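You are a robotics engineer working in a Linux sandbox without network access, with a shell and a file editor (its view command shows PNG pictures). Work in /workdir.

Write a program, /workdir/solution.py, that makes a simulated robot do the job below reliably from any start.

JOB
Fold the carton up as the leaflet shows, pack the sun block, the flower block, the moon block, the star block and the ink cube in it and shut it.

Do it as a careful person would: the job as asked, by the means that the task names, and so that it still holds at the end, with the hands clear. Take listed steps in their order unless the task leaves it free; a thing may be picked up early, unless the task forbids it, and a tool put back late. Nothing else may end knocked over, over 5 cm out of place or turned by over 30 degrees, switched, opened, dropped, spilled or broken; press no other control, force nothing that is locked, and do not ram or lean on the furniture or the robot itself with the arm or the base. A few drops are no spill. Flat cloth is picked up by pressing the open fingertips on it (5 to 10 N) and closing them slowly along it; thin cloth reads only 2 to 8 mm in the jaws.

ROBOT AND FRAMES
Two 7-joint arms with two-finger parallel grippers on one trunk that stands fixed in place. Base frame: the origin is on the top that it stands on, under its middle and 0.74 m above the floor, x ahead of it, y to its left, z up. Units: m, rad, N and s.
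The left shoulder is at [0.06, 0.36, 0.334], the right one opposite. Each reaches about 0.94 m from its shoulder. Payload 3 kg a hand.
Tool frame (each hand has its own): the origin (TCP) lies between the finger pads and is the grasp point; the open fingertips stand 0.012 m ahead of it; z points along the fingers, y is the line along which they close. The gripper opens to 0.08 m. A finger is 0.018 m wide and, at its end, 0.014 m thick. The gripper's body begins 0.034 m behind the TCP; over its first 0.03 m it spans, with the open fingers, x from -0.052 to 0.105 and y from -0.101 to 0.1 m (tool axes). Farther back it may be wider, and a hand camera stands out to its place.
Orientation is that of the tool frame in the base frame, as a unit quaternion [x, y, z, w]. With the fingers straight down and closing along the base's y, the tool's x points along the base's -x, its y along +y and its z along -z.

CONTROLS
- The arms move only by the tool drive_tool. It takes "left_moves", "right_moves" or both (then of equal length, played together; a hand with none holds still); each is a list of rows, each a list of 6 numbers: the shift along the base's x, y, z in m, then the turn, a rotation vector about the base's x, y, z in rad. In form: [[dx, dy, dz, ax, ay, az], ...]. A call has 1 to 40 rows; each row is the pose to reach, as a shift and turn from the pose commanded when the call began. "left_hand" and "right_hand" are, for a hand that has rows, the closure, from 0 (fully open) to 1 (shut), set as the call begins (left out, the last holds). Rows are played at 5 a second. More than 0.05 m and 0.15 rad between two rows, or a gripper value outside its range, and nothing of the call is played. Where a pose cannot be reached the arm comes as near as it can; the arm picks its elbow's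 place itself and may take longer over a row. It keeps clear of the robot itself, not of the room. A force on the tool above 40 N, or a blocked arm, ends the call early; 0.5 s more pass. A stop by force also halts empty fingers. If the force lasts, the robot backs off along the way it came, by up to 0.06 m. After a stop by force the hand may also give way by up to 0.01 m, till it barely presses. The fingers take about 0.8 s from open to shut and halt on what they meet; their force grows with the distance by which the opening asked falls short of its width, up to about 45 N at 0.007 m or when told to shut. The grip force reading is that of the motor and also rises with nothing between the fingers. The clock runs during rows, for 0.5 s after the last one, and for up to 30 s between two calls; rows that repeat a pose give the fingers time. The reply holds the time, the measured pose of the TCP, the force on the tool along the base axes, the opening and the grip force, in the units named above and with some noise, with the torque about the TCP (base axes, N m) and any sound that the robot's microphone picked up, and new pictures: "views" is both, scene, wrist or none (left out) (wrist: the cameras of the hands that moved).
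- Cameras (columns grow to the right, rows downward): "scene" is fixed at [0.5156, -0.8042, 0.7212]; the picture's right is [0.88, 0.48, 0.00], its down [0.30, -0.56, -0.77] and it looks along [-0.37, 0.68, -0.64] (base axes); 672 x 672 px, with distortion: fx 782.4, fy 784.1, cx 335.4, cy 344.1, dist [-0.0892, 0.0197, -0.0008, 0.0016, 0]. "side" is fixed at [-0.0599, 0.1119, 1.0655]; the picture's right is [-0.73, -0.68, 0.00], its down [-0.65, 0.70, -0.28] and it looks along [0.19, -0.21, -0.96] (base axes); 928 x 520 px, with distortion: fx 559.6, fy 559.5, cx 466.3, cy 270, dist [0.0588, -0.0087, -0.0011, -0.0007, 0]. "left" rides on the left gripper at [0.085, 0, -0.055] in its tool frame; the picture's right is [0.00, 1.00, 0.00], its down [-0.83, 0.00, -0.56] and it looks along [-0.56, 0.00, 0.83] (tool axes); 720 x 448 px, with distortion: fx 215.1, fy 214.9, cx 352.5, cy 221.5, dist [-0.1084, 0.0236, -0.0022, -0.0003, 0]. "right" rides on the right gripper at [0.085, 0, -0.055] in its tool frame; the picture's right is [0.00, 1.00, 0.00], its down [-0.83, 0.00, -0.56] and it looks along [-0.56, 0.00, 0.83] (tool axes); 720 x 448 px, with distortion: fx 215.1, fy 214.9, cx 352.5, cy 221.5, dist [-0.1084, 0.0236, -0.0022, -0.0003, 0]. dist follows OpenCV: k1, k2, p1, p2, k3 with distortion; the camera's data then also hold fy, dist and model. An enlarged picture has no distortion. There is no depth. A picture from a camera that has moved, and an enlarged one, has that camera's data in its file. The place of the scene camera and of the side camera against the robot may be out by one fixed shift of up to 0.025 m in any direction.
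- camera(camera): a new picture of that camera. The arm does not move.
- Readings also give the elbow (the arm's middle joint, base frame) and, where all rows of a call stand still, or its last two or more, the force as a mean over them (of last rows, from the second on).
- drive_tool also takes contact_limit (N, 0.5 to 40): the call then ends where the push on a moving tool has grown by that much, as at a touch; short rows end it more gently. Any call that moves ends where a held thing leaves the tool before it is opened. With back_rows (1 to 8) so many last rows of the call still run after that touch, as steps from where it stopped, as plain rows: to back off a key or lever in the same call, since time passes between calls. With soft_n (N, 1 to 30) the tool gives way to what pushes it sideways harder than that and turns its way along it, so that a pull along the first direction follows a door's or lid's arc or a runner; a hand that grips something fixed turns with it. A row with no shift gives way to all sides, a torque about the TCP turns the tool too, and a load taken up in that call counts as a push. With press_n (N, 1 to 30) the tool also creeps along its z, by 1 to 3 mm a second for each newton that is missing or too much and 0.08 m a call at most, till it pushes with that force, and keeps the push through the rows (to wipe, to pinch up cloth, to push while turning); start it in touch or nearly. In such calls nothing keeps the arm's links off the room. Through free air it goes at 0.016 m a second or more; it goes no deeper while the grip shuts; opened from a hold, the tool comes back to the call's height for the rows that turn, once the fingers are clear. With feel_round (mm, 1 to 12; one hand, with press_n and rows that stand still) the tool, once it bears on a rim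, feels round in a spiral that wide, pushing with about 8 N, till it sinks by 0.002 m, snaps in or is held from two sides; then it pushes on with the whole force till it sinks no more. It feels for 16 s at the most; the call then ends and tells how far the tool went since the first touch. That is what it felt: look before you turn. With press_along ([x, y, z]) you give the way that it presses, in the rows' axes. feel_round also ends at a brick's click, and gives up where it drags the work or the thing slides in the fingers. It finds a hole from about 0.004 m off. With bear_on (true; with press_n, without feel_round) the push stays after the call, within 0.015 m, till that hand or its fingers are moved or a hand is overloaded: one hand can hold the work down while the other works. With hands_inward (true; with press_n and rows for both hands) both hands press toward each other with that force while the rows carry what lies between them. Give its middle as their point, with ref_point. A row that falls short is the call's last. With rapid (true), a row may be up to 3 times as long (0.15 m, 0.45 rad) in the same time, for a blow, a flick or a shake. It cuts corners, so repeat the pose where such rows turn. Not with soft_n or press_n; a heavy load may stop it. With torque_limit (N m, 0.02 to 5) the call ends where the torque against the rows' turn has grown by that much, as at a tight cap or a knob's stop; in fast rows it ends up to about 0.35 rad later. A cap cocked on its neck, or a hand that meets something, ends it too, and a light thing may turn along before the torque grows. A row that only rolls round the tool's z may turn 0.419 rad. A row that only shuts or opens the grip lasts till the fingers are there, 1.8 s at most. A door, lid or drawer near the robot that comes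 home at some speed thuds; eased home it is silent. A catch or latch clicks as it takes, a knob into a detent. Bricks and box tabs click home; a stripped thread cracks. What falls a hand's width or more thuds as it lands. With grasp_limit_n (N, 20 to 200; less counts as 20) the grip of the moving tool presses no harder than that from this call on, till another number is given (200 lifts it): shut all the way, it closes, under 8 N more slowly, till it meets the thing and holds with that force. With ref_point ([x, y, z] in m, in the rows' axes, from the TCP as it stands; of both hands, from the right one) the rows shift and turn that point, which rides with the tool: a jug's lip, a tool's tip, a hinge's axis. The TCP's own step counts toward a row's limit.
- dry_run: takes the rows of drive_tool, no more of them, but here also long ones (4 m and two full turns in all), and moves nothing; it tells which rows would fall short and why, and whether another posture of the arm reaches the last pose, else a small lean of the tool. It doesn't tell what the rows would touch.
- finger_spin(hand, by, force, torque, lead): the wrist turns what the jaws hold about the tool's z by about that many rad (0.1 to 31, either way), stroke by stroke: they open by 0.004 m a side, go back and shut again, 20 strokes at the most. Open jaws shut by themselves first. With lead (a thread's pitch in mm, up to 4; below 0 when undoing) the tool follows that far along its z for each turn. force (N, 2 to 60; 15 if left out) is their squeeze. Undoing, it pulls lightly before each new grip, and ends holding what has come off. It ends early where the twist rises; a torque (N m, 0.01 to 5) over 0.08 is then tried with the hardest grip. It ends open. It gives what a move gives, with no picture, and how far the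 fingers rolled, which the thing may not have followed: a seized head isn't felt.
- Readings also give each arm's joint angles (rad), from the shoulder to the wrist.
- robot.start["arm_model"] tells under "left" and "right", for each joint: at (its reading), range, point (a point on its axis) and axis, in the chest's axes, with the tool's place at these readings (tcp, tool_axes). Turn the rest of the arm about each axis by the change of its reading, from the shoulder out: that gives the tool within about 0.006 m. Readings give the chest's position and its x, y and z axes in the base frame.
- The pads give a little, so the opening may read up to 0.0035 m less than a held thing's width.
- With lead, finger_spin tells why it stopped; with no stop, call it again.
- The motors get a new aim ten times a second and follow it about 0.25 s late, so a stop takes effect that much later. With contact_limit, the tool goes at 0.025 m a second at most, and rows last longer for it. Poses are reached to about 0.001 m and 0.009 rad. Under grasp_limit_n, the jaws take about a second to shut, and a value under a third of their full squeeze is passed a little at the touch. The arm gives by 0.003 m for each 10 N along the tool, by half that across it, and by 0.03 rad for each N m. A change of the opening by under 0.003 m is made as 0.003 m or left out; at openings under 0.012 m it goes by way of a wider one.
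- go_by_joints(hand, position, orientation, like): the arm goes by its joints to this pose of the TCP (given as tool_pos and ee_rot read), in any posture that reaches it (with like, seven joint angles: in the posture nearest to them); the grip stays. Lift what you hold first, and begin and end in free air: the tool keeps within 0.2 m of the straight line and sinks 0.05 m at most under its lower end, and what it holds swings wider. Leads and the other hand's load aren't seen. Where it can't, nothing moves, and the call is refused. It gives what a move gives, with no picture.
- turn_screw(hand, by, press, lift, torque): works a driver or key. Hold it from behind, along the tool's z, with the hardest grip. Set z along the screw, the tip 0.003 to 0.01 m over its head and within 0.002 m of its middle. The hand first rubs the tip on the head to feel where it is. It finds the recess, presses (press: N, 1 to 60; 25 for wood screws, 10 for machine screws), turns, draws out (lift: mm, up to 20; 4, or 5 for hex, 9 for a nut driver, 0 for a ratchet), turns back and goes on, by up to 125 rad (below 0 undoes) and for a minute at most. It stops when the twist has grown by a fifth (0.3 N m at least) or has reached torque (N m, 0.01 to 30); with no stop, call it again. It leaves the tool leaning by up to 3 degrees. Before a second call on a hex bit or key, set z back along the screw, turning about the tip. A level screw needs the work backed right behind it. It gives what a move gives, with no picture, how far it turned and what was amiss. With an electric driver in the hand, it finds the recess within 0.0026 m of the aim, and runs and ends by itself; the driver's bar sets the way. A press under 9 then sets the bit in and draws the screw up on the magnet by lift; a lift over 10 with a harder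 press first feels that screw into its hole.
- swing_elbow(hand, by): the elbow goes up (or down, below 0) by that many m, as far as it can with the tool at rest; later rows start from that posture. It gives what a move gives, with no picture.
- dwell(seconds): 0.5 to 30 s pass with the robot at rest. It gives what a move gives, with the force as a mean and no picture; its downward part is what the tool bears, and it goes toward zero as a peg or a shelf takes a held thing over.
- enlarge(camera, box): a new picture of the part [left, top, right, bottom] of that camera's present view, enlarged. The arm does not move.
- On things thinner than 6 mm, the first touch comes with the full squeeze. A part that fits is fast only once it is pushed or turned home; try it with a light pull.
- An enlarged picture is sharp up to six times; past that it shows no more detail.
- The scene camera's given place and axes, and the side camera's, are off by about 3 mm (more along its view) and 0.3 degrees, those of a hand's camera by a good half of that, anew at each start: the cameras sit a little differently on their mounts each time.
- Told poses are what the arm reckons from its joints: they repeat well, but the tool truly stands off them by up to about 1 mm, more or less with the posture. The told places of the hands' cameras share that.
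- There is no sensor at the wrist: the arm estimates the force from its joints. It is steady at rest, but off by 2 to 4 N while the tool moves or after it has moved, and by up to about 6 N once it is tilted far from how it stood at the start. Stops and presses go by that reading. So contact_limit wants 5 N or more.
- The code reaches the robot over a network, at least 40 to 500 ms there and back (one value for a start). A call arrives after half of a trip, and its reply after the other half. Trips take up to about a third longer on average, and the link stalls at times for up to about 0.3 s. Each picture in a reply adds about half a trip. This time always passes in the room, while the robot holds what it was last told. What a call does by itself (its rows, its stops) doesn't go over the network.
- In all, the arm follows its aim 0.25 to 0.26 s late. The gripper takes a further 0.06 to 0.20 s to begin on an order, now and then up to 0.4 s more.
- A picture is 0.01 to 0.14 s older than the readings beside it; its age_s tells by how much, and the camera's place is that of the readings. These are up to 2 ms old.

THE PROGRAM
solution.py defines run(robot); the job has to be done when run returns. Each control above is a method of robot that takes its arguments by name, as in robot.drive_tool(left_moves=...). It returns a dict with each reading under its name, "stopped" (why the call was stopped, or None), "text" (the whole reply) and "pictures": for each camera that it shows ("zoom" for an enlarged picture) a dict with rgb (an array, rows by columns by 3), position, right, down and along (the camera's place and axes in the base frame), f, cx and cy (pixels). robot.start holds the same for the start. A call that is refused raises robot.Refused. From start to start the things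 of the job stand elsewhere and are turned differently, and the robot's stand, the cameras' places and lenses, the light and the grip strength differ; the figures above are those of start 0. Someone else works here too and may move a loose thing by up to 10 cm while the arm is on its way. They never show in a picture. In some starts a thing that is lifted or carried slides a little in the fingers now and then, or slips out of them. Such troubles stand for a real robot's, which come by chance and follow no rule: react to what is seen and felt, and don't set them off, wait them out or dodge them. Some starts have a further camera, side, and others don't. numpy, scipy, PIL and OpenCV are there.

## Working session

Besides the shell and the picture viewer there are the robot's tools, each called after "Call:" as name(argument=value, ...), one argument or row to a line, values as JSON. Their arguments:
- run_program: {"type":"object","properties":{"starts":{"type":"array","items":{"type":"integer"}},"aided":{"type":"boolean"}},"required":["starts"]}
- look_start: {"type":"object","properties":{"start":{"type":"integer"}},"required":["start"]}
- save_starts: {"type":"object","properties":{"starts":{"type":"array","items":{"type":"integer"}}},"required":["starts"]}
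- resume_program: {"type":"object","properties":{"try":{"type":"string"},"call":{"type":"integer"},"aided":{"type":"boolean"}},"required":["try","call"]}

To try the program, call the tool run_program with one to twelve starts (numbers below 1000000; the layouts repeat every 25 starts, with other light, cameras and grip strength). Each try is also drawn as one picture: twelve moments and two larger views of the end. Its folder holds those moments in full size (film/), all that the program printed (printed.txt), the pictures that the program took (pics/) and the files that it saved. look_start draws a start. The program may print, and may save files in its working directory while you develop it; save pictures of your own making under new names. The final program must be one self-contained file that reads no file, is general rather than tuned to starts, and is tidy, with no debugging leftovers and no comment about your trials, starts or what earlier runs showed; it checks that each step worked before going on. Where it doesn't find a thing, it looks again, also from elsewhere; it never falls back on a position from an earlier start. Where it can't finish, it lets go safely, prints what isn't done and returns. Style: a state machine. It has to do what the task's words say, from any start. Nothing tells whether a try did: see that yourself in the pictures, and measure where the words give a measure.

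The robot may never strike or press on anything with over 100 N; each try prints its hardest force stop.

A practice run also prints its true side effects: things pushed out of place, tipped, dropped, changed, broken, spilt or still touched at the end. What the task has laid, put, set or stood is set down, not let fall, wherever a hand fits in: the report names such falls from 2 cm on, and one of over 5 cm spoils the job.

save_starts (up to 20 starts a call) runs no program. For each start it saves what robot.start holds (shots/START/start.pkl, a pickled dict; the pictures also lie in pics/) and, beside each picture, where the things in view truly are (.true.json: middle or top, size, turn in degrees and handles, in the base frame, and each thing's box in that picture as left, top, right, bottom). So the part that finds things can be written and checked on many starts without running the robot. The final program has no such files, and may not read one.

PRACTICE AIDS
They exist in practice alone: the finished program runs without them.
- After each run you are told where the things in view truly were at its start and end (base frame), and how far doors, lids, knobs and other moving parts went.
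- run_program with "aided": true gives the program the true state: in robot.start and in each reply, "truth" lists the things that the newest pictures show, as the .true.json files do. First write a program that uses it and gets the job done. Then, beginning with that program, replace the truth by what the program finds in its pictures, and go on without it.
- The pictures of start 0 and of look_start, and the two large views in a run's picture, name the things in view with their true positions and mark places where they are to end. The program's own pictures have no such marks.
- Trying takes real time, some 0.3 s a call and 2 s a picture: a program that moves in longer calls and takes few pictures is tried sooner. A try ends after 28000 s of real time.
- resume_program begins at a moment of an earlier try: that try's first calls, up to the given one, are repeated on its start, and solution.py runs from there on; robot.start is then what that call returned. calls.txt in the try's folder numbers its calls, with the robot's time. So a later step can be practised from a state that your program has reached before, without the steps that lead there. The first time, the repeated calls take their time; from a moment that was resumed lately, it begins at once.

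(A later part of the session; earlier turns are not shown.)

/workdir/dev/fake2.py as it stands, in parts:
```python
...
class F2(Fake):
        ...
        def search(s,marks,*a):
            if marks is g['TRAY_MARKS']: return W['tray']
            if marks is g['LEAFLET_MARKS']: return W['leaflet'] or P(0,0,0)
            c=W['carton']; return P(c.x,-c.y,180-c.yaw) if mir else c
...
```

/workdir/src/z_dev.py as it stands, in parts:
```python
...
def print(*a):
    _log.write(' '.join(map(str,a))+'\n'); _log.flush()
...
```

Call:
run_program(
  starts=[324,349,254,241,326,302,303,305,306,308,309,310],
  aided=true,
)

```text
start 324: the program ran to its end; ended at 1025 s after 420 calls; force stops 1, the hardest at 40 N; side effects: none; picture: runs/104_start324/film.png
truly, at the start (base frame, m): carton middle [0.169, 0.13, 0.002], turned 15.0 degrees; sun block middle [0.24, -0.138, 0.014], turned 96.0 degrees; carton inside top [0.169, 0.132, 0.003], turned 15.0 degrees; flower block middle [0.179, -0.144, 0.014], turned 96.0 degrees; moon block middle [0.058, -0.155, 0.014], turned 96.0 degrees; star block middle [-0.003, -0.161, 0.014], turned 96.0 degrees; ink cube middle [0.119, -0.15, 0.014], turned 96.0 degrees; desk fan vanes middle [0.65, -0.733, 0.325], turned to 0.0 degrees (shut 0.0, open 180.0); carton right front ear middle [0.297, 0.064, 0.002], turned to -0.0 degrees (shut 90.0, open 0.0); carton right side middle [0.272, 0.158, 0.002], turned to 0.0 degrees (shut 90.0, open 0.0); desk fan speed dial middle [0.65, -0.705, 0.107], turned to 0.0 degrees (shut 0.0, open 120.0)
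truly, at the end (base frame, m): carton middle [0.196, 0.038, 0.002], turned -17.0 degrees; sun block middle [0.215, -0.007, 0.013], turned -16.0 degrees; carton inside top [0.196, 0.04, 0.003], turned -17.0 degrees; flower block middle [0.161, 0.011, 0.013], turned -17.0 degrees; moon block middle [0.224, 0.029, 0.013], turned 72.0 degrees; star block middle [0.172, 0.047, 0.013], turned 74.0 degrees; ink cube middle [0.208, 0.074, 0.013], turned 73.0 degrees; folded yellow t-shirt middle [0.087, 0.585, 0.031], turned 91.0 degrees; carton right front ear middle [0.226, -0.042, 0.025], turned to 89.6 degrees (shut 90.0, open 0.0); folded yellow t-shirt middle [0.077, 0.581, 0.01], turned 89.0 degrees; carton wall top middle [0.176, -0.028, 0.051], turned to 88.5 degrees (shut 90.0, open 0.0); order tray middle [0.12, -0.148, 0.005], turned -174.0 degrees
truly, parts that move: desk fan vanes turns from 0 (shut) to 180 (open) degrees: 0 at the start, 0 to 0 on the way, 0 at the end; carton right front ear turns from 90 (shut) to 0 (open) degrees: -0 at the start, -1.5 to 141.2 on the way, 89.6 at the end; carton right side turns from 90 (shut) to 0 (open) degrees: 0 at the start, 0 to 135.6 on the way, 91.2 at the end; desk fan speed dial turns from 0 (shut) to 120 (open) degrees: 0 at the start, 0 to 0 on the way, 0 at the end; carton inner wall turns from 90 (shut) to 0 (open) degrees: 0 at the start, 0 to 108.7 on the way, 90.7 at the end; carton wall top turns from 90 (shut) to 0 (open) degrees: -0 at the start, -0.3 to 97.2 on the way, 88.5 at the end; carton front wall turns from 90 (shut) to 0 (open) degrees: -0 at the start, -0 to 90.6 on the way, 89.4 at the end; carton left front ear turns from 90 (shut) to 0 (open) degrees: -0 at the start, -0.9 to 151.7 on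 the way, 89.6 at the end

start 349: the program ran to its end; ended at 982 s after 398 calls; force stops 0; side effects: none; picture: runs/104_start349/film.png
truly, at the start (base frame, m): carton middle [0.169, 0.13, 0.002], turned 15.0 degrees; sun block middle [0.24, -0.138, 0.014], turned 96.0 degrees; carton inside top [0.169, 0.132, 0.003], turned 15.0 degrees; flower block middle [0.179, -0.144, 0.014], turned 96.0 degrees; moon block middle [0.058, -0.155, 0.014], turned 96.0 degrees; star block middle [-0.003, -0.161, 0.014], turned 96.0 degrees; ink cube middle [0.119, -0.15, 0.014], turned 96.0 degrees; desk fan speed dial middle [0.65, -0.705, 0.107], turned to 0.0 degrees (shut 0.0, open 120.0); desk fan vanes middle [0.65, -0.733, 0.325], turned to 0.0 degrees (shut 0.0, open 180.0); carton right front ear middle [0.297, 0.064, 0.002], turned to -0.0 degrees (shut 90.0, open 0.0); carton right side middle [0.272, 0.158, 0.002], turned to 0.0 degrees (shut 90.0, open 0.0); desk fan middle [0.65, -0.775, 0.26], turned 180.0 degrees
truly, at the end (base frame, m): carton middle [0.196, 0.047, 0.002], turned -18.0 degrees; sun block middle [0.212, 0.003, 0.013], turned -17.0 degrees; carton inside top [0.196, 0.049, 0.003], turned -18.0 degrees; flower block middle [0.159, 0.021, 0.013], turned -18.0 degrees; moon block middle [0.223, 0.04, 0.013], turned 73.0 degrees; star block middle [0.171, 0.059, 0.013], turned 73.0 degrees; ink cube middle [0.208, 0.084, 0.013], turned 72.0 degrees; folded yellow t-shirt middle [0.087, 0.585, 0.031], turned 91.0 degrees; folded yellow t-shirt middle [0.077, 0.581, 0.01], turned 89.0 degrees; carton right front ear middle [0.225, -0.034, 0.026], turned to 89.6 degrees (shut 90.0, open 0.0); order tray middle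 [0.119, -0.148, 0.005], turned -175.0 degrees; carton wall top middle [0.175, -0.018, 0.051], turned to 78.7 degrees (shut 90.0, open 0.0)
truly, parts that move: desk fan speed dial turns from 0 (shut) to 120 (open) degrees: 0 at the start, 0 to 0 on the way, 0 at the end; desk fan vanes turns from 0 (shut) to 180 (open) degrees: 0 at the start, 0 to 0 on the way, 0 at the end; carton right front ear turns from 90 (shut) to 0 (open) degrees: -0 at the start, -2 to 146.4 on the way, 89.6 at the end; carton right side turns from 90 (shut) to 0 (open) degrees: 0 at the start, 0 to 136 on the way, 89.7 at the end; carton inner wall turns from 90 (shut) to 0 (open) degrees: 0 at the start, 0 to 120.6 on the way, 100.3 at the end; carton wall top turns from 90 (shut) to 0 (open) degrees: -0 at the start, -0.1 to 80.7 on the way, 78.7 at the end; carton front wall turns from 90 (shut) to 0 (open) degrees: -0 at the start, -0.1 to 90.6 on the way, 89.5 at the end; carton left front ear turns from 90 (shut) to 0 (open) degrees: -0 at the start, -0.1 to 147.6 on the way, 89.6 at the end

start 254: the program ran to its end; ended at 1032 s after 438 calls; force stops 1, the hardest at 40 N; side effects: none; picture: runs/104_start254/film.png
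truly, at the start (base frame, m): carton middle [0.123, -0.158, 0.002], turned 151.0 degrees; sun block middle [0.071, 0.113, 0.014], turned -91.0 degrees; carton inside top [0.122, -0.16, 0.003], turned 151.0 degrees; flower block middle [0.132, 0.112, 0.014], turned -91.0 degrees; moon block middle [0.254, 0.109, 0.014], turned -91.0 degrees; star block middle [0.315, 0.107, 0.014], turned -91.0 degrees; ink cube middle [0.193, 0.11, 0.014], turned -91.0 degrees; box folding leaflet middle [0.423, -0.196, 0.133], turned -90.0 degrees; yellow t-shirt middle [0.481, 0.299, 0.036], its own corners (two of the hem, then the upper outer ends) [[0.402, 0.295, 0.005], [0.474, 0.303, 0.005], [0.53, 0.201, 0.005], [0.426, 0.376, 0.005]], the middle of its top edge [0.565, 0.276, 0.009], 20% lying open; blue basket middle [0.478, 0.29, 0.04], turned -90.0 degrees; carton left front ear middle [0.262, -0.124, 0.002], turned to -0.0 degrees (shut 90.0, open 0.0); carton left side middle [0.216, -0.209, 0.002], turned to -0.0 degrees (shut 90.0, open 0.0)
truly, at the end (base frame, m): carton middle [0.19, -0.088, 0.002], turned -170.0 degrees; sun block middle [0.212, -0.049, 0.013], turned -80.0 degrees; carton inside top [0.19, -0.09, 0.003], turned -170.0 degrees; flower block middle [0.156, -0.058, 0.013], turned -80.0 degrees; moon block middle [0.217, -0.082, 0.013], turned 9.0 degrees; star block middle [0.162, -0.093, 0.013], turned 10.0 degrees; ink cube middle [0.195, -0.126, 0.013], turned -82.0 degrees; box folding leaflet middle [0.425, -0.194, 0.133], turned -89.0 degrees; fabric ink pad middle [0.506, -0.622, 0.015], turned -84.0 degrees; folded yellow t-shirt middle [0.163, -0.635, 0.031], turned -89.0 degrees; folded yellow t-shirt middle [0.173, -0.631, 0.01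], turned -91.0 degrees; green tray middle [0.508, -0.66, 0.008], turned -87.0 degrees; fabric stamp middle [0.51, -0.7, 0.035], turned -90.0 degrees; carton left lid wing middle [0.266, -0.079, 0.034], turned to 92.7 degrees (shut 90.0, open 0.0); carton left side middle [0.27, -0.075, 0.026], turned to 89.4 degrees (shut 90.0, open 0.0); carton left back ear middle [0.255, -0.147, 0.026], turned to 89.4 degrees (shut 90.0, open 0.0)
truly, parts that move: carton left front ear turns from 90 (shut) to 0 (open) degrees: -0 at the start, -2.5 to 145.7 on the way, 89.6 at the end; carton left side turns from 90 (shut) to 0 (open) degrees: -0 at the start, -0 to 136.4 on the way, 89.4 at the end; carton inner wall turns from 90 (shut) to 0 (open) degrees: 0 at the start, 0 to 108.8 on the way, 98.2 at the end; carton wall top turns from 90 (shut) to 0 (open) degrees: -0 at the start, -0.1 to 97.7 on the way, 80.8 at the end; carton front wall turns from 90 (shut) to 0 (open) degrees: -0 at the start, -0 to 90.6 on the way, 89.5 at the end; carton right front ear turns from 90 (shut) to 0 (open) degrees: -0 at the start, -1.2 to 151.4 on the way, 89.6 at the end; carton left lid wing turns from 90 (shut) to 0 (open) degrees: 0 at the start, 0 to 155.7 on the way, 92.7 at the end; carton left back ear turns from 90 (shut) to 0 (open) degrees: 0 at the start, -12.9 to 139.7 on the way, 89.4 at the end

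start 241: the program ran to its end; ended at 1004 s after 436 calls; force stops 0; side effects: none; picture: runs/104_start241/film.png
truly, at the start (base frame, m): carton middle [0.134, -0.138, 0.002], turned -179.0 degrees; sun block middle [0.021, 0.169, 0.014], turned -104.0 degrees; carton inside top [0.134, -0.14, 0.003], turned -179.0 degrees; flower block middle [0.08, 0.154, 0.014], turned -104.0 degrees; moon block middle [0.199, 0.125, 0.014], turned -104.0 degrees; star block middle [0.258, 0.11, 0.014], turned -104.0 degrees; ink cube middle [0.139, 0.14, 0.014], turned -104.0 degrees; yellow t-shirt middle [0.481, 0.35, 0.036], its own corners (two of the hem, then the upper outer ends) [[0.402, 0.345, 0.005], [0.474, 0.353, 0.005], [0.53, 0.251, 0.005], [0.426, 0.426, 0.005]], the middle of its top edge [0.565, 0.327, 0.009], 20% lying open; blue basket middle [0.478, 0.34, 0.04], turned -90.0 degrees; box folding leaflet middle [0.424, -0.174, 0.133], turned -96.0 degrees
truly, at the end (base frame, m): carton middle [0.195, -0.066, 0.002], turned -166.0 degrees; sun block middle [0.213, -0.025, 0.013], turned -76.0 degrees; carton inside top [0.196, -0.068, 0.003], turned -166.0 degrees; flower block middle [0.158, -0.04, 0.013], turned -77.0 degrees; moon block middle [0.222, -0.061, 0.013], turned 14.0 degrees; star block middle [0.167, -0.074, 0.013], turned 13.0 degrees; ink cube middle [0.203, -0.103, 0.013], turned -76.0 degrees; box folding leaflet middle [0.428, -0.174, 0.133], turned -95.0 degrees; fabric ink pad middle [0.506, -0.572, 0.015], turned -84.0 degrees; folded yellow t-shirt middle [0.163, -0.585, 0.031], turned -89.0 degrees; folded yellow t-shirt middle [0.173, -0.581, 0.01], turned -91.0 degrees; fabric stamp middle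 [0.51, -0.65, 0.035], turned -90.0 degrees; green tray middle [0.508, -0.61, 0.008], turned -87.0 degrees; carton left lid wing middle [0.27, -0.051, 0.032], turned to 93.2 degrees (shut 90.0, open 0.0); carton left back ear middle [0.264, -0.119, 0.026], turned to 89.4 degrees (shut 90.0, open 0.0); carton left side middle [0.274, -0.046, 0.026], turned to 89.4 degrees (shut 90.0, open 0.0)
truly, parts that move: carton left lid wing turns from 90 (shut) to 0 (open) degrees: 0 at the start, 0 to 156.7 on the way, 93.2 at the end; carton left front ear turns from 90 (shut) to 0 (open) degrees: -0 at the start, -1.2 to 143.5 on the way, 89.6 at the end; carton wall top turns from 90 (shut) to 0 (open) degrees: -0 at the start, -0.3 to 97.8 on the way, 89.5 at the end; carton inner wall turns from 90 (shut) to 0 (open) degrees: 0 at the start, 0 to 107.4 on the way, 89.6 at the end; carton front wall turns from 90 (shut) to 0 (open) degrees: -0 at the start, -0 to 90.6 on the way, 89.4 at the end; carton left side turns from 90 (shut) to 0 (open) degrees: -0 at the start, -0 to 135.3 on the way, 89.4 at the end; carton lid flap turns from 90 (shut) to 0 (open) degrees: 0 at the start, 0 to 115.9 on the way, 87.3 at the end; carton lid turns from 90 (shut) to 0 (open) degrees: 0 at the start, -1.8 to 92.3 on the way, 92.2 at the end

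start 326: the program ran to its end; ended at 1024 s after 441 calls; force stops 0; side effects: none; picture: runs/104_start326/film.png
truly, at the start (base frame, m): carton middle [0.144, 0.151, 0.002], turned -4.0 degrees; sun block middle [0.251, -0.142, 0.014], turned 88.0 degrees; carton inside top [0.144, 0.153, 0.003], turned -4.0 degrees; flower block middle [0.19, -0.14, 0.014], turned 88.0 degrees; moon block middle [0.068, -0.134, 0.014], turned 88.0 degrees; star block middle [0.007, -0.132, 0.014], turned 88.0 degrees; ink cube middle [0.129, -0.137, 0.014], turned 88.0 degrees; desk fan vanes middle [0.65, -0.733, 0.325], turned to 0.0 degrees (shut 0.0, open 180.0); desk fan speed dial middle [0.65, -0.705, 0.107], turned to 0.0 degrees (shut 0.0, open 120.0); desk fan middle [0.65, -0.775, 0.26], turned 180.0 degrees
truly, at the end (base frame, m): carton middle [0.192, 0.047, 0.002], turned -18.0 degrees; sun block middle [0.206, 0.002, 0.013], turned -18.0 degrees; carton inside top [0.192, 0.049, 0.003], turned -18.0 degrees; flower block middle [0.154, 0.021, 0.013], turned -18.0 degrees; moon block middle [0.218, 0.037, 0.013], turned 72.0 degrees; star block middle [0.165, 0.056, 0.013], turned 72.0 degrees; ink cube middle [0.202, 0.083, 0.013], turned 72.0 degrees; folded yellow t-shirt middle [0.087, 0.585, 0.031], turned 91.0 degrees; folded yellow t-shirt middle [0.077, 0.581, 0.01], turned 89.0 degrees; carton right front ear middle [0.22, -0.034, 0.026], turned to 89.6 degrees (shut 90.0, open 0.0); order tray middle [0.129, -0.136, 0.005], turned 178.0 degrees; carton wall top middle [0.17, -0.018, 0.051], turned to 81.9 degrees (shut 90.0, open 0.0)
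truly, parts that move: desk fan vanes turns from 0 (shut) to 180 (open) degrees: 0 at the start, 0 to 0 on the way, 0 at the end; desk fan speed dial turns from 0 (shut) to 120 (open) degrees: 0 at the start, 0 to 0 on the way, 0 at the end; carton right front ear turns from 90 (shut) to 0 (open) degrees: -0 at the start, -2 to 141.7 on the way, 89.6 at the end; carton inner wall turns from 90 (shut) to 0 (open) degrees: 0 at the start, 0 to 109.6 on the way, 97.2 at the end; carton wall top turns from 90 (shut) to 0 (open) degrees: -0 at the start, -0.2 to 97.8 on the way, 81.9 at the end; carton front wall turns from 90 (shut) to 0 (open) degrees: -0 at the start, -0 to 90.6 on the way, 89.5 at the end; carton right side turns from 90 (shut) to 0 (open) degrees: -0 at the start, -0 to 136 on the way, 89.7 at the end; carton right lid wing turns from 90 (shut) to 0 (open) degrees: 0 at the start, 0 to 159 on the way, 94.7 at the end

start 302: the program ran to its end; ended at 1205 s after 473 calls; force stops 3, the hardest at 40 N; side effects: order tray was pushed out of place; picture: runs/104_start302/film.png
truly, at the start (base frame, m): carton middle [0.129, -0.153, 0.002], turned -179.0 degrees; sun block middle [0.042, 0.113, 0.014], turned -88.0 degrees; carton inside top [0.129, -0.154, 0.003], turned -179.0 degrees; flower block middle [0.103, 0.115, 0.014], turned -88.0 degrees; moon block middle [0.225, 0.12, 0.014], turned -88.0 degrees; star block middle [0.286, 0.122, 0.014], turned -88.0 degrees; ink cube middle [0.164, 0.118, 0.014], turned -88.0 degrees; box folding leaflet middle [0.473, -0.155, 0.133], turned -84.0 degrees; yellow t-shirt middle [0.481, 0.3, 0.036], its own corners (two of the hem, then the upper outer ends) [[0.402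, 0.295, 0.005], [0.474, 0.303, 0.005], [0.53, 0.201, 0.005], [0.426, 0.376, 0.005]], the middle of its top edge [0.565, 0.277, 0.009], 20% lying open; blue basket middle [0.478, 0.29, 0.04], turned -90.0 degrees; carton left side middle [0.235, -0.15, 0.002], turned to -0.0 degrees (shut 90.0, open 0.0); carton left front ear middle [0.233, -0.053, 0.002], turned to -0.0 degrees (shut 90.0, open 0.0); carton left back ear middle [0.237, -0.246, 0.002], turned to 0.0 degrees (shut 90.0, open 0.0)
truly, at the end (base frame, m): carton middle [0.302, -0.116, 0.002], turned -169.0 degrees; sun block middle [0.319, -0.076, 0.013], turned -78.0 degrees; carton inside top [0.302, -0.118, 0.003], turned -169.0 degrees; flower block middle [0.266, -0.086, 0.013], turned -79.0 degrees; moon block middle [0.361, -0.082, 0.018], turned 132.0 degrees; star block middle [0.316, 0.212, 0.014], turned -90.0 degrees; ink cube middle [0.195, 0.212, 0.014], turned -90.0 degrees; carton lid flap middle [0.347, -0.353, 0.09], turned to 67.9 degrees (shut 90.0, open 0.0); carton right lid wing middle [0.259, -0.302, 0.064], turned to 90.0 degrees (shut 90.0, open 0.0); carton lid middle [0.335, -0.292, 0.046], turned to -2.5 degrees (shut 90.0, open 0.0); carton left lid wing middle [0.409, -0.274, 0.064], turned to 92.5 degrees (shut 90.0, open 0.0); fabric ink pad middle [0.506, -0.622, 0.015], turned -84.0 degrees; folded yellow t-shirt middle [0.163, -0.635, 0.031], turned -89.0 degrees; folded yellow t-shirt middle [0.173, -0.631, 0.01], turned -91.0 degrees; green tray middle [0.508, -0.66, 0.008], turned -87.0 degrees; fabric stamp middle [0.51, -0.7, 0.035], turned -90.0 degrees
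truly, parts that move: carton left side turns from 90 (shut) to 0 (open) degrees: -0 at the start, -0 to 136.5 on the way, 89.7 at the end; carton left front ear turns from 90 (shut) to 0 (open) degrees: -0 at the start, -2.5 to 144.2 on the way, 89.6 at the end; carton left back ear turns from 90 (shut) to 0 (open) degrees: 0 at the start, -2.8 to 141.9 on the way, 83.9 at the end; carton left lid wing turns from 90 (shut) to 0 (open) degrees: 0 at the start, 0 to 155.5 on the way, 92.5 at the end; carton inner wall turns from 90 (shut) to 0 (open) degrees: 0 at the start, 0 to 107.8 on the way, 84.2 at the end; carton wall top turns from 90 (shut) to 0 (open) degrees: -0 at the start, -0.2 to 97.7 on the way, 94.9 at the end; carton front wall turns from 90 (shut) to 0 (open) degrees: -0 at the start, -0 to 90.6 on the way, 89.4 at the end; carton lid flap turns from 90 (shut) to 0 (open) degrees: 0 at the start, 0 to 115.8 on the way, 67.9 at the end

start 303: the program ran to its end; ended at 981 s after 411 calls; force stops 1, the hardest at 40 N; side effects: none; picture: runs/104_start303/film.png
truly, at the start (base frame, m): carton middle [0.146, -0.139, 0.002], turned 166.0 degrees; sun block middle [0.027, 0.115, 0.014], turned -92.0 degrees; carton inside top [0.146, -0.141, 0.003], turned 166.0 degrees; flower block middle [0.088, 0.113, 0.014], turned -92.0 degrees; moon block middle [0.21, 0.11, 0.014], turned -92.0 degrees; star block middle [0.271, 0.108, 0.014], turned -92.0 degrees; ink cube middle [0.149, 0.112, 0.014], turned -92.0 degrees; box folding leaflet middle [0.452, -0.194, 0.133], turned -101.0 degrees; yellow t-shirt middle [0.481, 0.299, 0.036], its own corners (two of the hem, then the upper outer ends) [[0.402, 0.295,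 0.005], [0.474, 0.303, 0.005], [0.53, 0.201, 0.005], [0.426, 0.376, 0.005]], the middle of its top edge [0.565, 0.276, 0.009], 20% lying open; blue basket middle [0.478, 0.29, 0.04], turned -90.0 degrees; carton left front ear middle [0.272, -0.07, 0.002], turned to -0.0 degrees (shut 90.0, open 0.0); carton left side middle [0.249, -0.165, 0.002], turned to -0.0 degrees (shut 90.0, open 0.0)
truly, at the end (base frame, m): carton middle [0.195, -0.066, 0.002], turned -167.0 degrees; sun block middle [0.215, -0.023, 0.013], turned -76.0 degrees; carton inside top [0.196, -0.067, 0.003], turned -167.0 degrees; flower block middle [0.161, -0.037, 0.013], turned -78.0 degrees; moon block middle [0.224, -0.06, 0.013], turned 13.0 degrees; star block middle [0.169, -0.072, 0.013], turned 13.0 degrees; ink cube middle [0.204, -0.101, 0.013], turned -77.0 degrees; box folding leaflet middle [0.455, -0.193, 0.133], turned -101.0 degrees; fabric ink pad middle [0.506, -0.622, 0.015], turned -84.0 degrees; folded yellow t-shirt middle [0.163, -0.635, 0.031], turned -89.0 degrees; folded yellow t-shirt middle [0.173, -0.631, 0.01], turned -91.0 degrees; green tray middle [0.508, -0.66, 0.008], turned -87.0 degrees; fabric stamp middle [0.51, -0.7, 0.035], turned -90.0 degrees; carton left lid wing middle [0.271, -0.052, 0.032], turned to 92.4 degrees (shut 90.0, open 0.0); carton left back ear middle [0.264, -0.12, 0.026], turned to 89.4 degrees (shut 90.0, open 0.0); carton left side middle [0.275, -0.047, 0.026], turned to 89.8 degrees (shut 90.0, open 0.0)
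truly, parts that move: carton left front ear turns from 90 (shut) to 0 (open) degrees: -0 at the start, -0.8 to 143.3 on the way, 89.6 at the end; carton left side turns from 90 (shut) to 0 (open) degrees: -0 at the start, -0 to 135 on the way, 89.8 at the end; carton left lid wing turns from 90 (shut) to 0 (open) degrees: 0 at the start, 0 to 155.3 on the way, 92.4 at the end; carton inner wall turns from 90 (shut) to 0 (open) degrees: 0 at the start, 0 to 107.8 on the way, 90 at the end; carton wall top turns from 90 (shut) to 0 (open) degrees: -0 at the start, -0.1 to 97.9 on the way, 89.2 at the end; carton front wall turns from 90 (shut) to 0 (open) degrees: -0 at the start, -0 to 90.6 on the way, 89.4 at the end; carton right front ear turns from 90 (shut) to 0 (open) degrees: -0 at the start, -0.2 to 150.1 on the way, 89.6 at the end; carton left back ear turns from 90 (shut) to 0 (open) degrees: 0 at the start, -3.4 to 142 on the way, 89.4 at the end

start 305: the program ran to its end; ended at 1063 s after 467 calls; force stops 2, the hardest at 40 N; side effects: none; picture: runs/104_start305/film.png
truly, at the start (base frame, m): carton middle [0.183, -0.108, 0.002], turned -146.0 degrees; sun block middle [0.022, 0.133, 0.014], turned -85.0 degrees; carton inside top [0.184, -0.109, 0.003], turned -146.0 degrees; flower block middle [0.082, 0.138, 0.014], turned -85.0 degrees; moon block middle [0.204, 0.15, 0.014], turned -85.0 degrees; star block middle [0.265, 0.156, 0.014], turned -85.0 degrees; ink cube middle [0.143, 0.144, 0.014], turned -85.0 degrees; box folding leaflet middle [0.51, -0.051, 0.133], turned -89.0 degrees; yellow t-shirt middle [0.481, 0.349, 0.036], its own corners (two of the hem, then the upper outer ends) [[0.402,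 0.345, 0.005], [0.474, 0.353, 0.005], [0.53, 0.251, 0.005], [0.426, 0.426, 0.005]], the middle of its top edge [0.565, 0.326, 0.009], 20% lying open; blue basket middle [0.478, 0.34, 0.04], turned -90.0 degrees; carton left lid wing middle [0.369, -0.212, 0.002], turned to 0.0 degrees (shut 90.0, open 0.0); carton left back ear middle [0.324, -0.128, 0.002], turned to 0.0 degrees (shut 90.0, open 0.0); carton left side middle [0.271, -0.048, 0.002], turned to -0.0 degrees (shut 90.0, open 0.0); carton lid flap middle [0.336, -0.334, 0.002], turned to 0.0 degrees (shut 90.0, open 0.0); carton lid middle [0.288, -0.263, 0.002], turned to 0.0 degrees (shut 90.0, open 0.0)
truly, at the end (base frame, m): carton middle [0.194, -0.066, 0.002], turned -166.0 degrees; sun block middle [0.213, -0.025, 0.013], turned -77.0 degrees; carton inside top [0.195, -0.067, 0.003], turned -166.0 degrees; flower block middle [0.158, -0.038, 0.013], turned -76.0 degrees; moon block middle [0.221, -0.058, 0.013], turned 13.0 degrees; star block middle [0.167, -0.073, 0.013], turned 13.0 degrees; ink cube middle [0.203, -0.102, 0.013], turned -77.0 degrees; box folding leaflet middle [0.512, -0.049, 0.133], turned -88.0 degrees; fabric ink pad middle [0.506, -0.572, 0.015], turned -84.0 degrees; folded yellow t-shirt middle [0.163, -0.585, 0.031], turned -89.0 degrees; folded yellow t-shirt middle [0.173, -0.581, 0.01], turned -91.0 degrees; fabric stamp middle [0.51, -0.65, 0.035], turned -90.0 degrees; green tray middle [0.508, -0.61, 0.008], turned -87.0 degrees; carton left lid wing middle [0.269, -0.051, 0.032], turned to 93.4 degrees (shut 90.0, open 0.0); carton left back ear middle [0.263, -0.119, 0.026], turned to 89.4 degrees (shut 90.0, open 0.0); carton left side middle [0.274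, -0.046, 0.026], turned to 89.5 degrees (shut 90.0, open 0.0)
truly, parts that move: carton left lid wing turns from 90 (shut) to 0 (open) degrees: 0 at the start, 0 to 156.9 on the way, 93.4 at the end; carton left back ear turns from 90 (shut) to 0 (open) degrees: 0 at the start, -8.9 to 139.1 on the way, 89.4 at the end; carton left side turns from 90 (shut) to 0 (open) degrees: -0 at the start, -0 to 135.5 on the way, 89.5 at the end; carton lid flap turns from 90 (shut) to 0 (open) degrees: 0 at the start, 0 to 116.4 on the way, 86.8 at the end; carton lid turns from 90 (shut) to 0 (open) degrees: 0 at the start, -2.3 to 93.2 on the way, 92.9 at the end; carton left front ear turns from 90 (shut) to 0 (open) degrees: -0 at the start, -1.4 to 142.9 on the way, 89.6 at the end; carton front wall turns from 90 (shut) to 0 (open) degrees: -0 at the start, -0 to 90.6 on the way, 89.4 at the end; carton wall top turns from 90 (shut) to 0 (open) degrees: -0 at the start, -0.1 to 98.1 on the way, 87.9 at the end

start 306: the program ran to its end; ended at 1037 s after 435 calls; force stops 0; side effects: none; picture: runs/104_start306/film.png
truly, at the start (base frame, m): carton middle [0.137, -0.119, 0.002], turned 174.0 degrees; sun block middle [0.069, 0.113, 0.014], turned -94.0 degrees; carton inside top [0.137, -0.121, 0.003], turned 174.0 degrees; flower block middle [0.13, 0.109, 0.014], turned -94.0 degrees; moon block middle [0.251, 0.1, 0.014], turned -94.0 degrees; star block middle [0.312, 0.096, 0.014], turned -94.0 degrees; ink cube middle [0.191, 0.104, 0.014], turned -94.0 degrees; yellow t-shirt middle [0.481, 0.3, 0.036], its own corners (two of the hem, then the upper outer ends) [[0.402, 0.295, 0.005], [0.474, 0.303, 0.005], [0.53, 0.201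, 0.005], [0.426, 0.376, 0.005]], the middle of its top edge [0.565, 0.277, 0.009], 20% lying open; box folding leaflet middle [0.421, -0.248, 0.133], turned -88.0 degrees; blue basket middle [0.478, 0.29, 0.04], turned -90.0 degrees; carton left side middle [0.242, -0.13, 0.002], turned to -0.0 degrees (shut 90.0, open 0.0); carton left back ear middle [0.232, -0.225, 0.002], turned to 0.0 degrees (shut 90.0, open 0.0); carton left front ear middle [0.252, -0.033, 0.002], turned to -0.0 degrees (shut 90.0, open 0.0); carton left lid wing middle [0.212, -0.318, 0.002], turned to 0.0 degrees (shut 90.0, open 0.0)
truly, at the end (base frame, m): carton middle [0.193, -0.075, 0.002], turned -166.0 degrees; sun block middle [0.211, -0.033, 0.013], turned -76.0 degrees; carton inside top [0.193, -0.076, 0.003], turned -166.0 degrees; flower block middle [0.157, -0.046, 0.013], turned -76.0 degrees; moon block middle [0.22, -0.066, 0.013], turned 13.0 degrees; star block middle [0.165, -0.08, 0.013], turned 13.0 degrees; ink cube middle [0.2, -0.11, 0.013], turned -77.0 degrees; box folding leaflet middle [0.423, -0.249, 0.133], turned -88.0 degrees; fabric ink pad middle [0.506, -0.622, 0.015], turned -84.0 degrees; folded yellow t-shirt middle [0.163, -0.635, 0.031], turned -89.0 degrees; folded yellow t-shirt middle [0.173, -0.631, 0.01], turned -91.0 degrees; green tray middle [0.508, -0.66, 0.008], turned -87.0 degrees; fabric stamp middle [0.51, -0.7, 0.035], turned -90.0 degrees; carton left lid wing middle [0.267, -0.061, 0.031], turned to 92.9 degrees (shut 90.0, open 0.0); carton left back ear middle [0.261, -0.128, 0.026], turned to 89.4 degrees (shut 90.0, open 0.0); carton left side middle [0.272, -0.055, 0.026], turned to 89.6 degrees (shut 90.0, open 0.0)
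truly, parts that move: carton left side turns from 90 (shut) to 0 (open) degrees: -0 at the start, -0 to 136.2 on the way, 89.6 at the end; carton left back ear turns from 90 (shut) to 0 (open) degrees: 0 at the start, -2.3 to 140.3 on the way, 89.4 at the end; carton left front ear turns from 90 (shut) to 0 (open) degrees: -0 at the start, -2.2 to 143.2 on the way, 89.6 at the end; carton left lid wing turns from 90 (shut) to 0 (open) degrees: 0 at the start, 0 to 156.1 on the way, 92.9 at the end; carton wall top turns from 90 (shut) to 0 (open) degrees: -0 at the start, -0.2 to 97.9 on the way, 80.1 at the end; carton inner wall turns from 90 (shut) to 0 (open) degrees: 0 at the start, 0 to 109 on the way, 98.9 at the end; carton front wall turns from 90 (shut) to 0 (open) degrees: -0 at the start, -0 to 90.6 on the way, 89.5 at the end; carton right front ear turns from 90 (shut) to 0 (open) degrees: -0 at the start, -1.3 to 151.1 on the way, 89.6 at the end

start 308: the program ran to its end; ended at 969 s after 423 calls; force stops 0; side effects: none; picture: runs/104_start308/film.png
truly, at the start (base frame, m): carton middle [0.13, -0.146, 0.002], turned 172.0 degrees; sun block middle [0.043, 0.131, 0.014], turned -87.0 degrees; carton inside top [0.13, -0.148, 0.003], turned 172.0 degrees; flower block middle [0.104, 0.134, 0.014], turned -87.0 degrees; moon block middle [0.226, 0.142, 0.014], turned -87.0 degrees; star block middle [0.287, 0.145, 0.014], turned -87.0 degrees; ink cube middle [0.165, 0.138, 0.014], turned -87.0 degrees; box folding leaflet middle [0.4, -0.226, 0.133], turned -95.0 degrees; yellow t-shirt middle [0.481, 0.349, 0.036], its own corners (two of the hem, then the upper outer ends) [[0.402, 0.345, 0.005], [0.474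, 0.353, 0.005], [0.53, 0.251, 0.005], [0.426, 0.426, 0.005]], the middle of its top edge [0.565, 0.326, 0.009], 20% lying open; blue basket middle [0.478, 0.34, 0.04], turned -90.0 degrees; carton left side middle [0.235, -0.16, 0.002], turned to -0.0 degrees (shut 90.0, open 0.0); carton left front ear middle [0.248, -0.064, 0.002], turned to -0.0 degrees (shut 90.0, open 0.0); carton left back ear middle [0.222, -0.255, 0.002], turned to 0.0 degrees (shut 90.0, open 0.0)
truly, at the end (base frame, m): carton middle [0.195, -0.065, 0.002], turned -165.0 degrees; sun block middle [0.21, -0.024, 0.013], turned -76.0 degrees; carton inside top [0.196, -0.067, 0.003], turned -165.0 degrees; flower block middle [0.155, -0.037, 0.013], turned -76.0 degrees; moon block middle [0.219, -0.06, 0.013], turned 14.0 degrees; star block middle [0.165, -0.072, 0.013], turned 15.0 degrees; ink cube middle [0.201, -0.101, 0.013], turned -76.0 degrees; box folding leaflet middle [0.401, -0.222, 0.133], turned -95.0 degrees; fabric ink pad middle [0.506, -0.572, 0.015], turned -84.0 degrees; folded yellow t-shirt middle [0.163, -0.585, 0.031], turned -89.0 degrees; folded yellow t-shirt middle [0.173, -0.581, 0.01], turned -91.0 degrees; fabric stamp middle [0.51, -0.65, 0.035], turned -90.0 degrees; green tray middle [0.508, -0.61, 0.008], turned -87.0 degrees; carton left lid wing middle [0.27, -0.05, 0.033], turned to 94.0 degrees (shut 90.0, open 0.0); carton left back ear middle [0.265, -0.118, 0.026], turned to 89.4 degrees (shut 90.0, open 0.0); carton left side middle [0.274, -0.045, 0.026], turned to 89.5 degrees (shut 90.0, open 0.0)
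truly, parts that move: carton left side turns from 90 (shut) to 0 (open) degrees: -0 at the start, -0 to 135.9 on the way, 89.5 at the end; carton left front ear turns from 90 (shut) to 0 (open) degrees: -0 at the start, -1.9 to 142.6 on the way, 89.6 at the end; carton left back ear turns from 90 (shut) to 0 (open) degrees: 0 at the start, -2.4 to 140.9 on the way, 89.4 at the end; carton left lid wing turns from 90 (shut) to 0 (open) degrees: 0 at the start, 0 to 157.9 on the way, 94 at the end; carton inner wall turns from 90 (shut) to 0 (open) degrees: 0 at the start, 0 to 107 on the way, 89.8 at the end; carton wall top turns from 90 (shut) to 0 (open) degrees: -0 at the start, -0.2 to 97.5 on the way, 89.4 at the end; carton front wall turns from 90 (shut) to 0 (open) degrees: -0 at the start, -0 to 90.5 on the way, 89.4 at the end; carton lid flap turns from 90 (shut) to 0 (open) degrees: 0 at the start, 0 to 114.8 on the way, 87.8 at the end

start 309: the program ran to its end; ended at 951 s after 409 calls; force stops 1, the hardest at 40 N; side effects: none; picture: runs/104_start309/film.png
truly, at the start (base frame, m): carton middle [0.191, -0.113, 0.002], turned 148.0 degrees; sun block middle [0.041, 0.165, 0.014], turned -97.0 degrees; carton inside top [0.19, -0.115, 0.003], turned 148.0 degrees; flower block middle [0.102, 0.157, 0.014], turned -97.0 degrees; moon block middle [0.223, 0.141, 0.014], turned -97.0 degrees; star block middle [0.283, 0.133, 0.014], turned -97.0 degrees; ink cube middle [0.162, 0.149, 0.014], turned -97.0 degrees; box folding leaflet middle [0.497, -0.111, 0.133], turned -99.0 degrees; yellow t-shirt middle [0.481, 0.349, 0.036], its own corners (two of the hem, then the upper outer ends) [[0.402, 0.345, 0.005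], [0.474, 0.353, 0.005], [0.53, 0.251, 0.005], [0.426, 0.426, 0.005]], the middle of its top edge [0.565, 0.326, 0.009], 20% lying open; blue basket middle [0.478, 0.34, 0.04], turned -90.0 degrees; carton left front ear middle [0.333, -0.086, 0.002], turned to -0.0 degrees (shut 90.0, open 0.0); carton left side middle [0.282, -0.169, 0.002], turned to -0.0 degrees (shut 90.0, open 0.0)
truly, at the end (base frame, m): carton middle [0.195, -0.071, 0.002], turned -166.0 degrees; sun block middle [0.215, -0.029, 0.013], turned -77.0 degrees; carton inside top [0.196, -0.073, 0.003], turned -166.0 degrees; flower block middle [0.161, -0.044, 0.013], turned -76.0 degrees; moon block middle [0.224, -0.067, 0.013], turned 13.0 degrees; star block middle [0.169, -0.08, 0.013], turned 14.0 degrees; ink cube middle [0.205, -0.108, 0.013], turned -77.0 degrees; box folding leaflet middle [0.499, -0.118, 0.133], turned -99.0 degrees; fabric ink pad middle [0.506, -0.572, 0.015], turned -84.0 degrees; folded yellow t-shirt middle [0.163, -0.585, 0.031], turned -89.0 degrees; folded yellow t-shirt middle [0.173, -0.581, 0.01], turned -91.0 degrees; fabric stamp middle [0.51, -0.65, 0.035], turned -90.0 degrees; green tray middle [0.508, -0.61, 0.008], turned -87.0 degrees; carton left lid wing middle [0.27, -0.057, 0.033], turned to 93.0 degrees (shut 90.0, open 0.0); carton left back ear middle [0.264, -0.125, 0.026], turned to 89.4 degrees (shut 90.0, open 0.0); carton left side middle [0.274, -0.052, 0.026], turned to 89.9 degrees (shut 90.0, open 0.0)
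truly, parts that move: carton left front ear turns from 90 (shut) to 0 (open) degrees: -0 at the start, -1.7 to 145.5 on the way, 89.6 at the end; carton left side turns from 90 (shut) to 0 (open) degrees: -0 at the start, -0 to 135.7 on the way, 89.9 at the end; carton wall top turns from 90 (shut) to 0 (open) degrees: -0 at the start, -0.2 to 97 on the way, 82.3 at the end; carton inner wall turns from 90 (shut) to 0 (open) degrees: 0 at the start, 0 to 108.3 on the way, 96.8 at the end; carton front wall turns from 90 (shut) to 0 (open) degrees: -0 at the start, -0 to 90.6 on the way, 89.5 at the end; carton right front ear turns from 90 (shut) to 0 (open) degrees: -0 at the start, -0.1 to 150 on the way, 89.6 at the end; carton right side turns from 90 (shut) to 0 (open) degrees: -0 at the start, -0 to 134.2 on the way, 88.8 at the end; carton left lid wing turns from 90 (shut) to 0 (open) degrees: 0 at the start, 0 to 156.2 on the way, 93 at the end

start 310: the program ran to its end; ended at 1153 s after 488 calls; force stops 0; side effects: none; picture: runs/104_start310/film.png
truly, at the start (base frame, m): carton middle [0.162, -0.109, 0.002], turned -173.0 degrees; sun block middle [0.059, 0.13, 0.014], turned -87.0 degrees; carton inside top [0.162, -0.111, 0.003], turned -173.0 degrees; flower block middle [0.12, 0.133, 0.014], turned -87.0 degrees; moon block middle [0.242, 0.14, 0.014], turned -87.0 degrees; star block middle [0.303, 0.143, 0.014], turned -87.0 degrees; ink cube middle [0.181, 0.136, 0.014], turned -87.0 degrees; yellow t-shirt middle [0.481, 0.349, 0.036], its own corners (two of the hem, then the upper outer ends) [[0.402, 0.345, 0.005], [0.474, 0.353, 0.005], [0.53, 0.251, 0.005], [0.426, 0.426, 0.005]], the middle of its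 top edge [0.565, 0.326, 0.009], 20% lying open; blue basket middle [0.478, 0.34, 0.04], turned -90.0 degrees; box folding leaflet middle [0.496, -0.122, 0.133], turned -83.0 degrees; carton left side middle [0.267, -0.097, 0.002], turned to -0.0 degrees (shut 90.0, open 0.0)
truly, at the end (base frame, m): carton middle [0.195, -0.066, 0.002], turned -167.0 degrees; sun block middle [0.216, -0.025, 0.013], turned -78.0 degrees; carton inside top [0.195, -0.068, 0.003], turned -167.0 degrees; flower block middle [0.161, -0.038, 0.013], turned -76.0 degrees; moon block middle [0.224, -0.064, 0.013], turned 13.0 degrees; star block middle [0.169, -0.076, 0.013], turned 13.0 degrees; ink cube middle [0.204, -0.103, 0.013], turned -77.0 degrees; box folding leaflet middle [0.499, -0.121, 0.133], turned -83.0 degrees; fabric ink pad middle [0.506, -0.572, 0.015], turned -84.0 degrees; folded yellow t-shirt middle [0.163, -0.585, 0.031], turned -89.0 degrees; folded yellow t-shirt middle [0.173, -0.581, 0.01], turned -91.0 degrees; fabric stamp middle [0.51, -0.65, 0.035], turned -90.0 degrees; green tray middle [0.508, -0.61, 0.008], turned -87.0 degrees; carton left lid wing middle [0.269, -0.053, 0.035], turned to 93.3 degrees (shut 90.0, open 0.0); carton left back ear middle [0.263, -0.121, 0.026], turned to 89.4 degrees (shut 90.0, open 0.0); carton left side middle [0.274, -0.048, 0.026], turned to 89.2 degrees (shut 90.0, open 0.0)
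truly, parts that move: carton left side turns from 90 (shut) to 0 (open) degrees: -0 at the start, -0 to 135.6 on the way, 89.2 at the end; carton lid flap turns from 90 (shut) to 0 (open) degrees: 0 at the start, 0 to 117.9 on the way, 88.9 at the end; carton left lid wing turns from 90 (shut) to 0 (open) degrees: 0 at the start, 0 to 156.7 on the way, 93.3 at the end; carton left front ear turns from 90 (shut) to 0 (open) degrees: -0 at the start, -1.6 to 144.7 on the way, 89.6 at the end; carton front wall turns from 90 (shut) to 0 (open) degrees: -0 at the start, -0 to 90.6 on the way, 89.4 at the end; carton wall top turns from 90 (shut) to 0 (open) degrees: -0 at the start, -0.2 to 97.9 on the way, 85.7 at the end; carton inner wall turns from 90 (shut) to 0 (open) degrees: 0 at the start, 0 to 107 on the way, 93.5 at the end; carton lid turns from 90 (shut) to 0 (open) degrees: 0 at the start, -2.4 to 90.9 on the way, 90.3 at the end
```

```bash
cd /workdir; ./sm 104
```

```text
== 104_start241 11:19-11:47 437 calls; surve1 leafl2 tray2 blank4 sides2 ears5 front2 wings3 back3 flap2 pack6 shut2 box2 tray2 leafl2 
== 104_start254 11:19-11:47 439 calls; surve1 leafl2 tray2 blank3 sides2 ears7 front2 wings3 back3 flap2 pack6 shut2 box2 tray2 leafl2 
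#102 Trouble while trying to fold in the ears: stopped in row 7 (right hand): the force on the tool passed its limit at 40 N (the 
== 104_start302 11:20-11:50 474 calls; surve1 leafl2 tray2 blank3 sides2 ears5 front2 wings3 back3 flap2 pack14 
#323 Trouble while trying to pack the blocks: stopped in row 25 (right hand): the force on the tool passed its limit at 40 N (the 
#340 Trouble while trying to pack the blocks: the moon block is not to be seen
#353 Trouble while trying to pack the blocks: the moon block is not to be seen
#366 Trouble while trying to pack the blocks: the moon block is not to be seen
#379 Trouble while trying to pack the blocks: the moon block is not to be seen
== 104_start303 11:20-11:46 412 calls; surve1 leafl2 tray2 blank2 sides2 ears5 front2 wings3 back3 flap2 pack6 shut2 box2 tray2 leafl2 
== 104_start305 11:19-11:47 468 calls; surve1 leafl2 tray2 blank7 sides2 ears6 front2 wings3 back3 flap2 pack6 shut2 box2 tray2 leafl2 
#142 Trouble while trying to fold in the ears: stopped in row 6 (right hand): the force on the tool passed its limit at 40 N (the 
== 104_start306 11:19-11:47 436 calls; surve1 leafl2 tray2 blank5 sides2 ears5 front2 wings3 back3 flap2 pack6 shut2 box2 tray2 leafl2 
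== 104_start308 11:19-11:46 424 calls; surve1 leafl2 tray2 blank3 sides2 ears5 front2 wings3 back3 flap2 pack6 shut2 box2 tray2 leafl2 
== 104_start309 11:19-11:45 410 calls; surve1 leafl2 tray2 blank2 sides2 ears5 front2 wings3 back3 flap2 pack6 shut2 box2 tray2 leafl2 
== 104_start310 11:19-11:49 489 calls; surve1 leafl2 tray2 blank8 sides2 ears5 front2 wings3 back3 flap2 pack6 shut2 box2 tray2 leafl2 
== 104_start324 11:20-11:47 421 calls; surve1 tray2 blank3 sides2 ears5 front2 wings3 back3 flap2 pack6 shut2 box2 tray2 leafl1 
== 104_start326 11:20-11:47 442 calls; surve1 tray2 blank5 sides2 ears5 front2 wings3 back3 flap2 pack6 shut2 box2 tray2 leafl1 
== 104_start349 11:19-11:46 399 calls; surve1 tray2 blank3 sides2 ears5 front2 wings3 back3 flap2 pack6 shut2 box2 tray2 leafl1 
```

```bash
cd /workdir; cat > dev/m3.py <<'F'
import glob,re,os,sys
for r in sorted(glob.glob('/workdir/runs/'+sys.argv[1]+'_*')):
    L=open(r+'/log.txt').read().split('\n')
    if 'STATE fold_front' not in L or 'STATE fold_wings' not in L: continue
    i=L.index('STATE fold_front'); e=L.index('STATE fold_wings'); s=''
    for k in range(i+25,e):
        m=re.search(r'[lr]=-?\d+,-?\d+,(-?\d+) F=\S+,(-?\d+) op=(\d+)',L[k])
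        if m and int(m[1])<23 and ('dwell' in L[k+1]): s+=f' {m[3]}:{m[1]}/{m[2]}'+('!!' if 'passed its' in L[k] else '!' if 'STOP' in L[k] else '')
        s+='*'*L[k].count('click')
    print(os.path.basename(r),s)
F
python3 dev/m3.py 104; grep -H "passed its limit" runs/104*/log.txt | grep -v Trouble | cut -c1-100; ./lg 104_start302 308 330 | cut -c1-200
```

```text
104_start241  26:17/-1! 30:17/25 21:19/27 16:20/0! 10:18/26**
104_start254  23:18/4! 29:17/28 9:19/2!**
104_start302  25:17/0!! 29:16/26 9:19/1! 14:18/22**
104_start303  24:18/24 29:17/25 17:19/2! 14:18/22**
104_start305  23:18/2!! 28:17/28 9:18/26**
104_start306  21:19/2! 29:18/4! 9:19/1!**
104_start308  25:18/29 26:17/30 9:20/2! 14:18/29**
104_start309  23:19/4!! 28:17/28 9:19/28**
104_start310  25:17/27 29:17/26 20:19/29 19:19/29 17:19/3! 15:20/10! 21:19/2! 29:17/27 9:18/25**
104_start324  24:18/1!! 28:17/25 20:19/2! 19:19/27 17:19/0! 16:19/29 22:18/3! 29:17/26 9:20/2! 14:18/24**
104_start326  24:19/0! 29:17/27 22:18/24 20:19/26 18:19/30 17:19/3! 22:19/5! 29:17/26 10:20/2! 14:20/29 10:19/26**
104_start349  21:20/7! 27:20/8! 9:19/4!**
runs/104_start254/log.txt:#102 drive r=299,-168,16 F=0,-2,2 op=56 STOP stopped in row 7 (right hand)
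runs/104_start302/log.txt:#185 drive l=252,-53,17 F=-0,0,0 op=25 STOP stopped in row 13 (left hand):
runs/104_start302/log.txt:#222 drive l=119,-146,12 F=1,1,-1 op=16 r=386,-144,13 F=0,-0,2 op=16 STOP 
runs/104_start302/log.txt:#323 drive r=308,-46,70 F=-1,-2,4 op=29 STOP stopped in row 25 (right hand
runs/104_start303/log.txt:#212 drive l=118,-146,13 F=-1,1,-1 op=16 r=385,-146,12 F=-1,1,1 op=16 STOP
runs/104_start305/log.txt:#142 drive r=299,-169,16 F=-2,0,0 op=56 STOP stopped in row 6 (right hand)
runs/104_start305/log.txt:#234 drive l=252,-53,18 F=-1,1,2 op=23 STOP stopped in row 14 (left hand):
runs/104_start309/log.txt:#176 drive l=252,-54,19 F=-1,2,4 op=23 STOP stopped in row 14 (left hand):
runs/104_start324/log.txt:#170 drive r=253,54,18 F=0,-1,1 op=24 STOP stopped in row 14 (right hand):
/workdir/runs/104_start302
#308 drive r=132,208,25 F=-0,0,3 op=29
#309 drive r=244,-26,51 F=0,-2,3 op=29
#310 drive r=244,-26,25 F=-1,-0,2 op=29
#311 drive r=244,-26,25 F=-1,-0,2 op=38
#312 drive r=244,-26,75 F=-0,-1,-1 op=38
#313 swing r=244,-26,75 F=-2,-0,1 op=38 right hand out of reach, approached as far as the arm can: row 1
STATE pack
#314 drive r=291,-94,182 F=-2,2,1 op=38
#315 enlar
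  see [279.2 -51.  195.1] q=0.62 fw=89 wt=86 iw=94 bw=29 f=65 ns=89 nfe=90 nbe=89 nw=92 fs=89 ffe=90 fbe=84 fw=96 | err [-0.8 -1.   0.1] 
  packed sun [ -26.  -35. -180.] flow[  29.  -36. -180.]
#316 go_by r=200,170,200 F=0,-1,-0 op=38
#317 enlar
#318 drive r=252,212,83 F=-2,1,0 op=48
#319 enlar
   moon block [255.5 212.  182.2] err [0.5 0.  2.2]
#320 drive r=253,212,49 F=-1,-1,2 op=48
#321 drive r=253,212,25 F=-1,-1,2 op=48
#322 drive r=252,212,25 F=-1,-1,2 op=29
#323 drive r=308,-46,70 F=-1,-2,4 op=29 STOP stopped in row 25 (right hand): the force on the tool passed its limit at 40 N (the readings are from after the stop); t
Trouble while trying to pack the blocks: stopped in row 25 (right hand): the force on the tool passed its limit at 40 N (the readings are from after the stop); the commanded pose is now the measured o
#324 drive r=308,-45,70 F=-1,-2,3 op=29 STOP stopped in row 2 (right hand): the force on the tool changed by as much as was asked; the commanded pose now lies on the
#325 drive r=308,-45,70 F=-0,-1,1 op=49
#326 drive r=310,-55,114 F=-1,-1,1 op=49
#327 drive r=309,-55,139 F=1,1,1 op=49
#328 go_by r=350,-480,330 F=1,-1,-1 op=49
STATE pack
#329 go_by r=307,-95,273 F=2,-0,0 op=49
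#330 enlar
```

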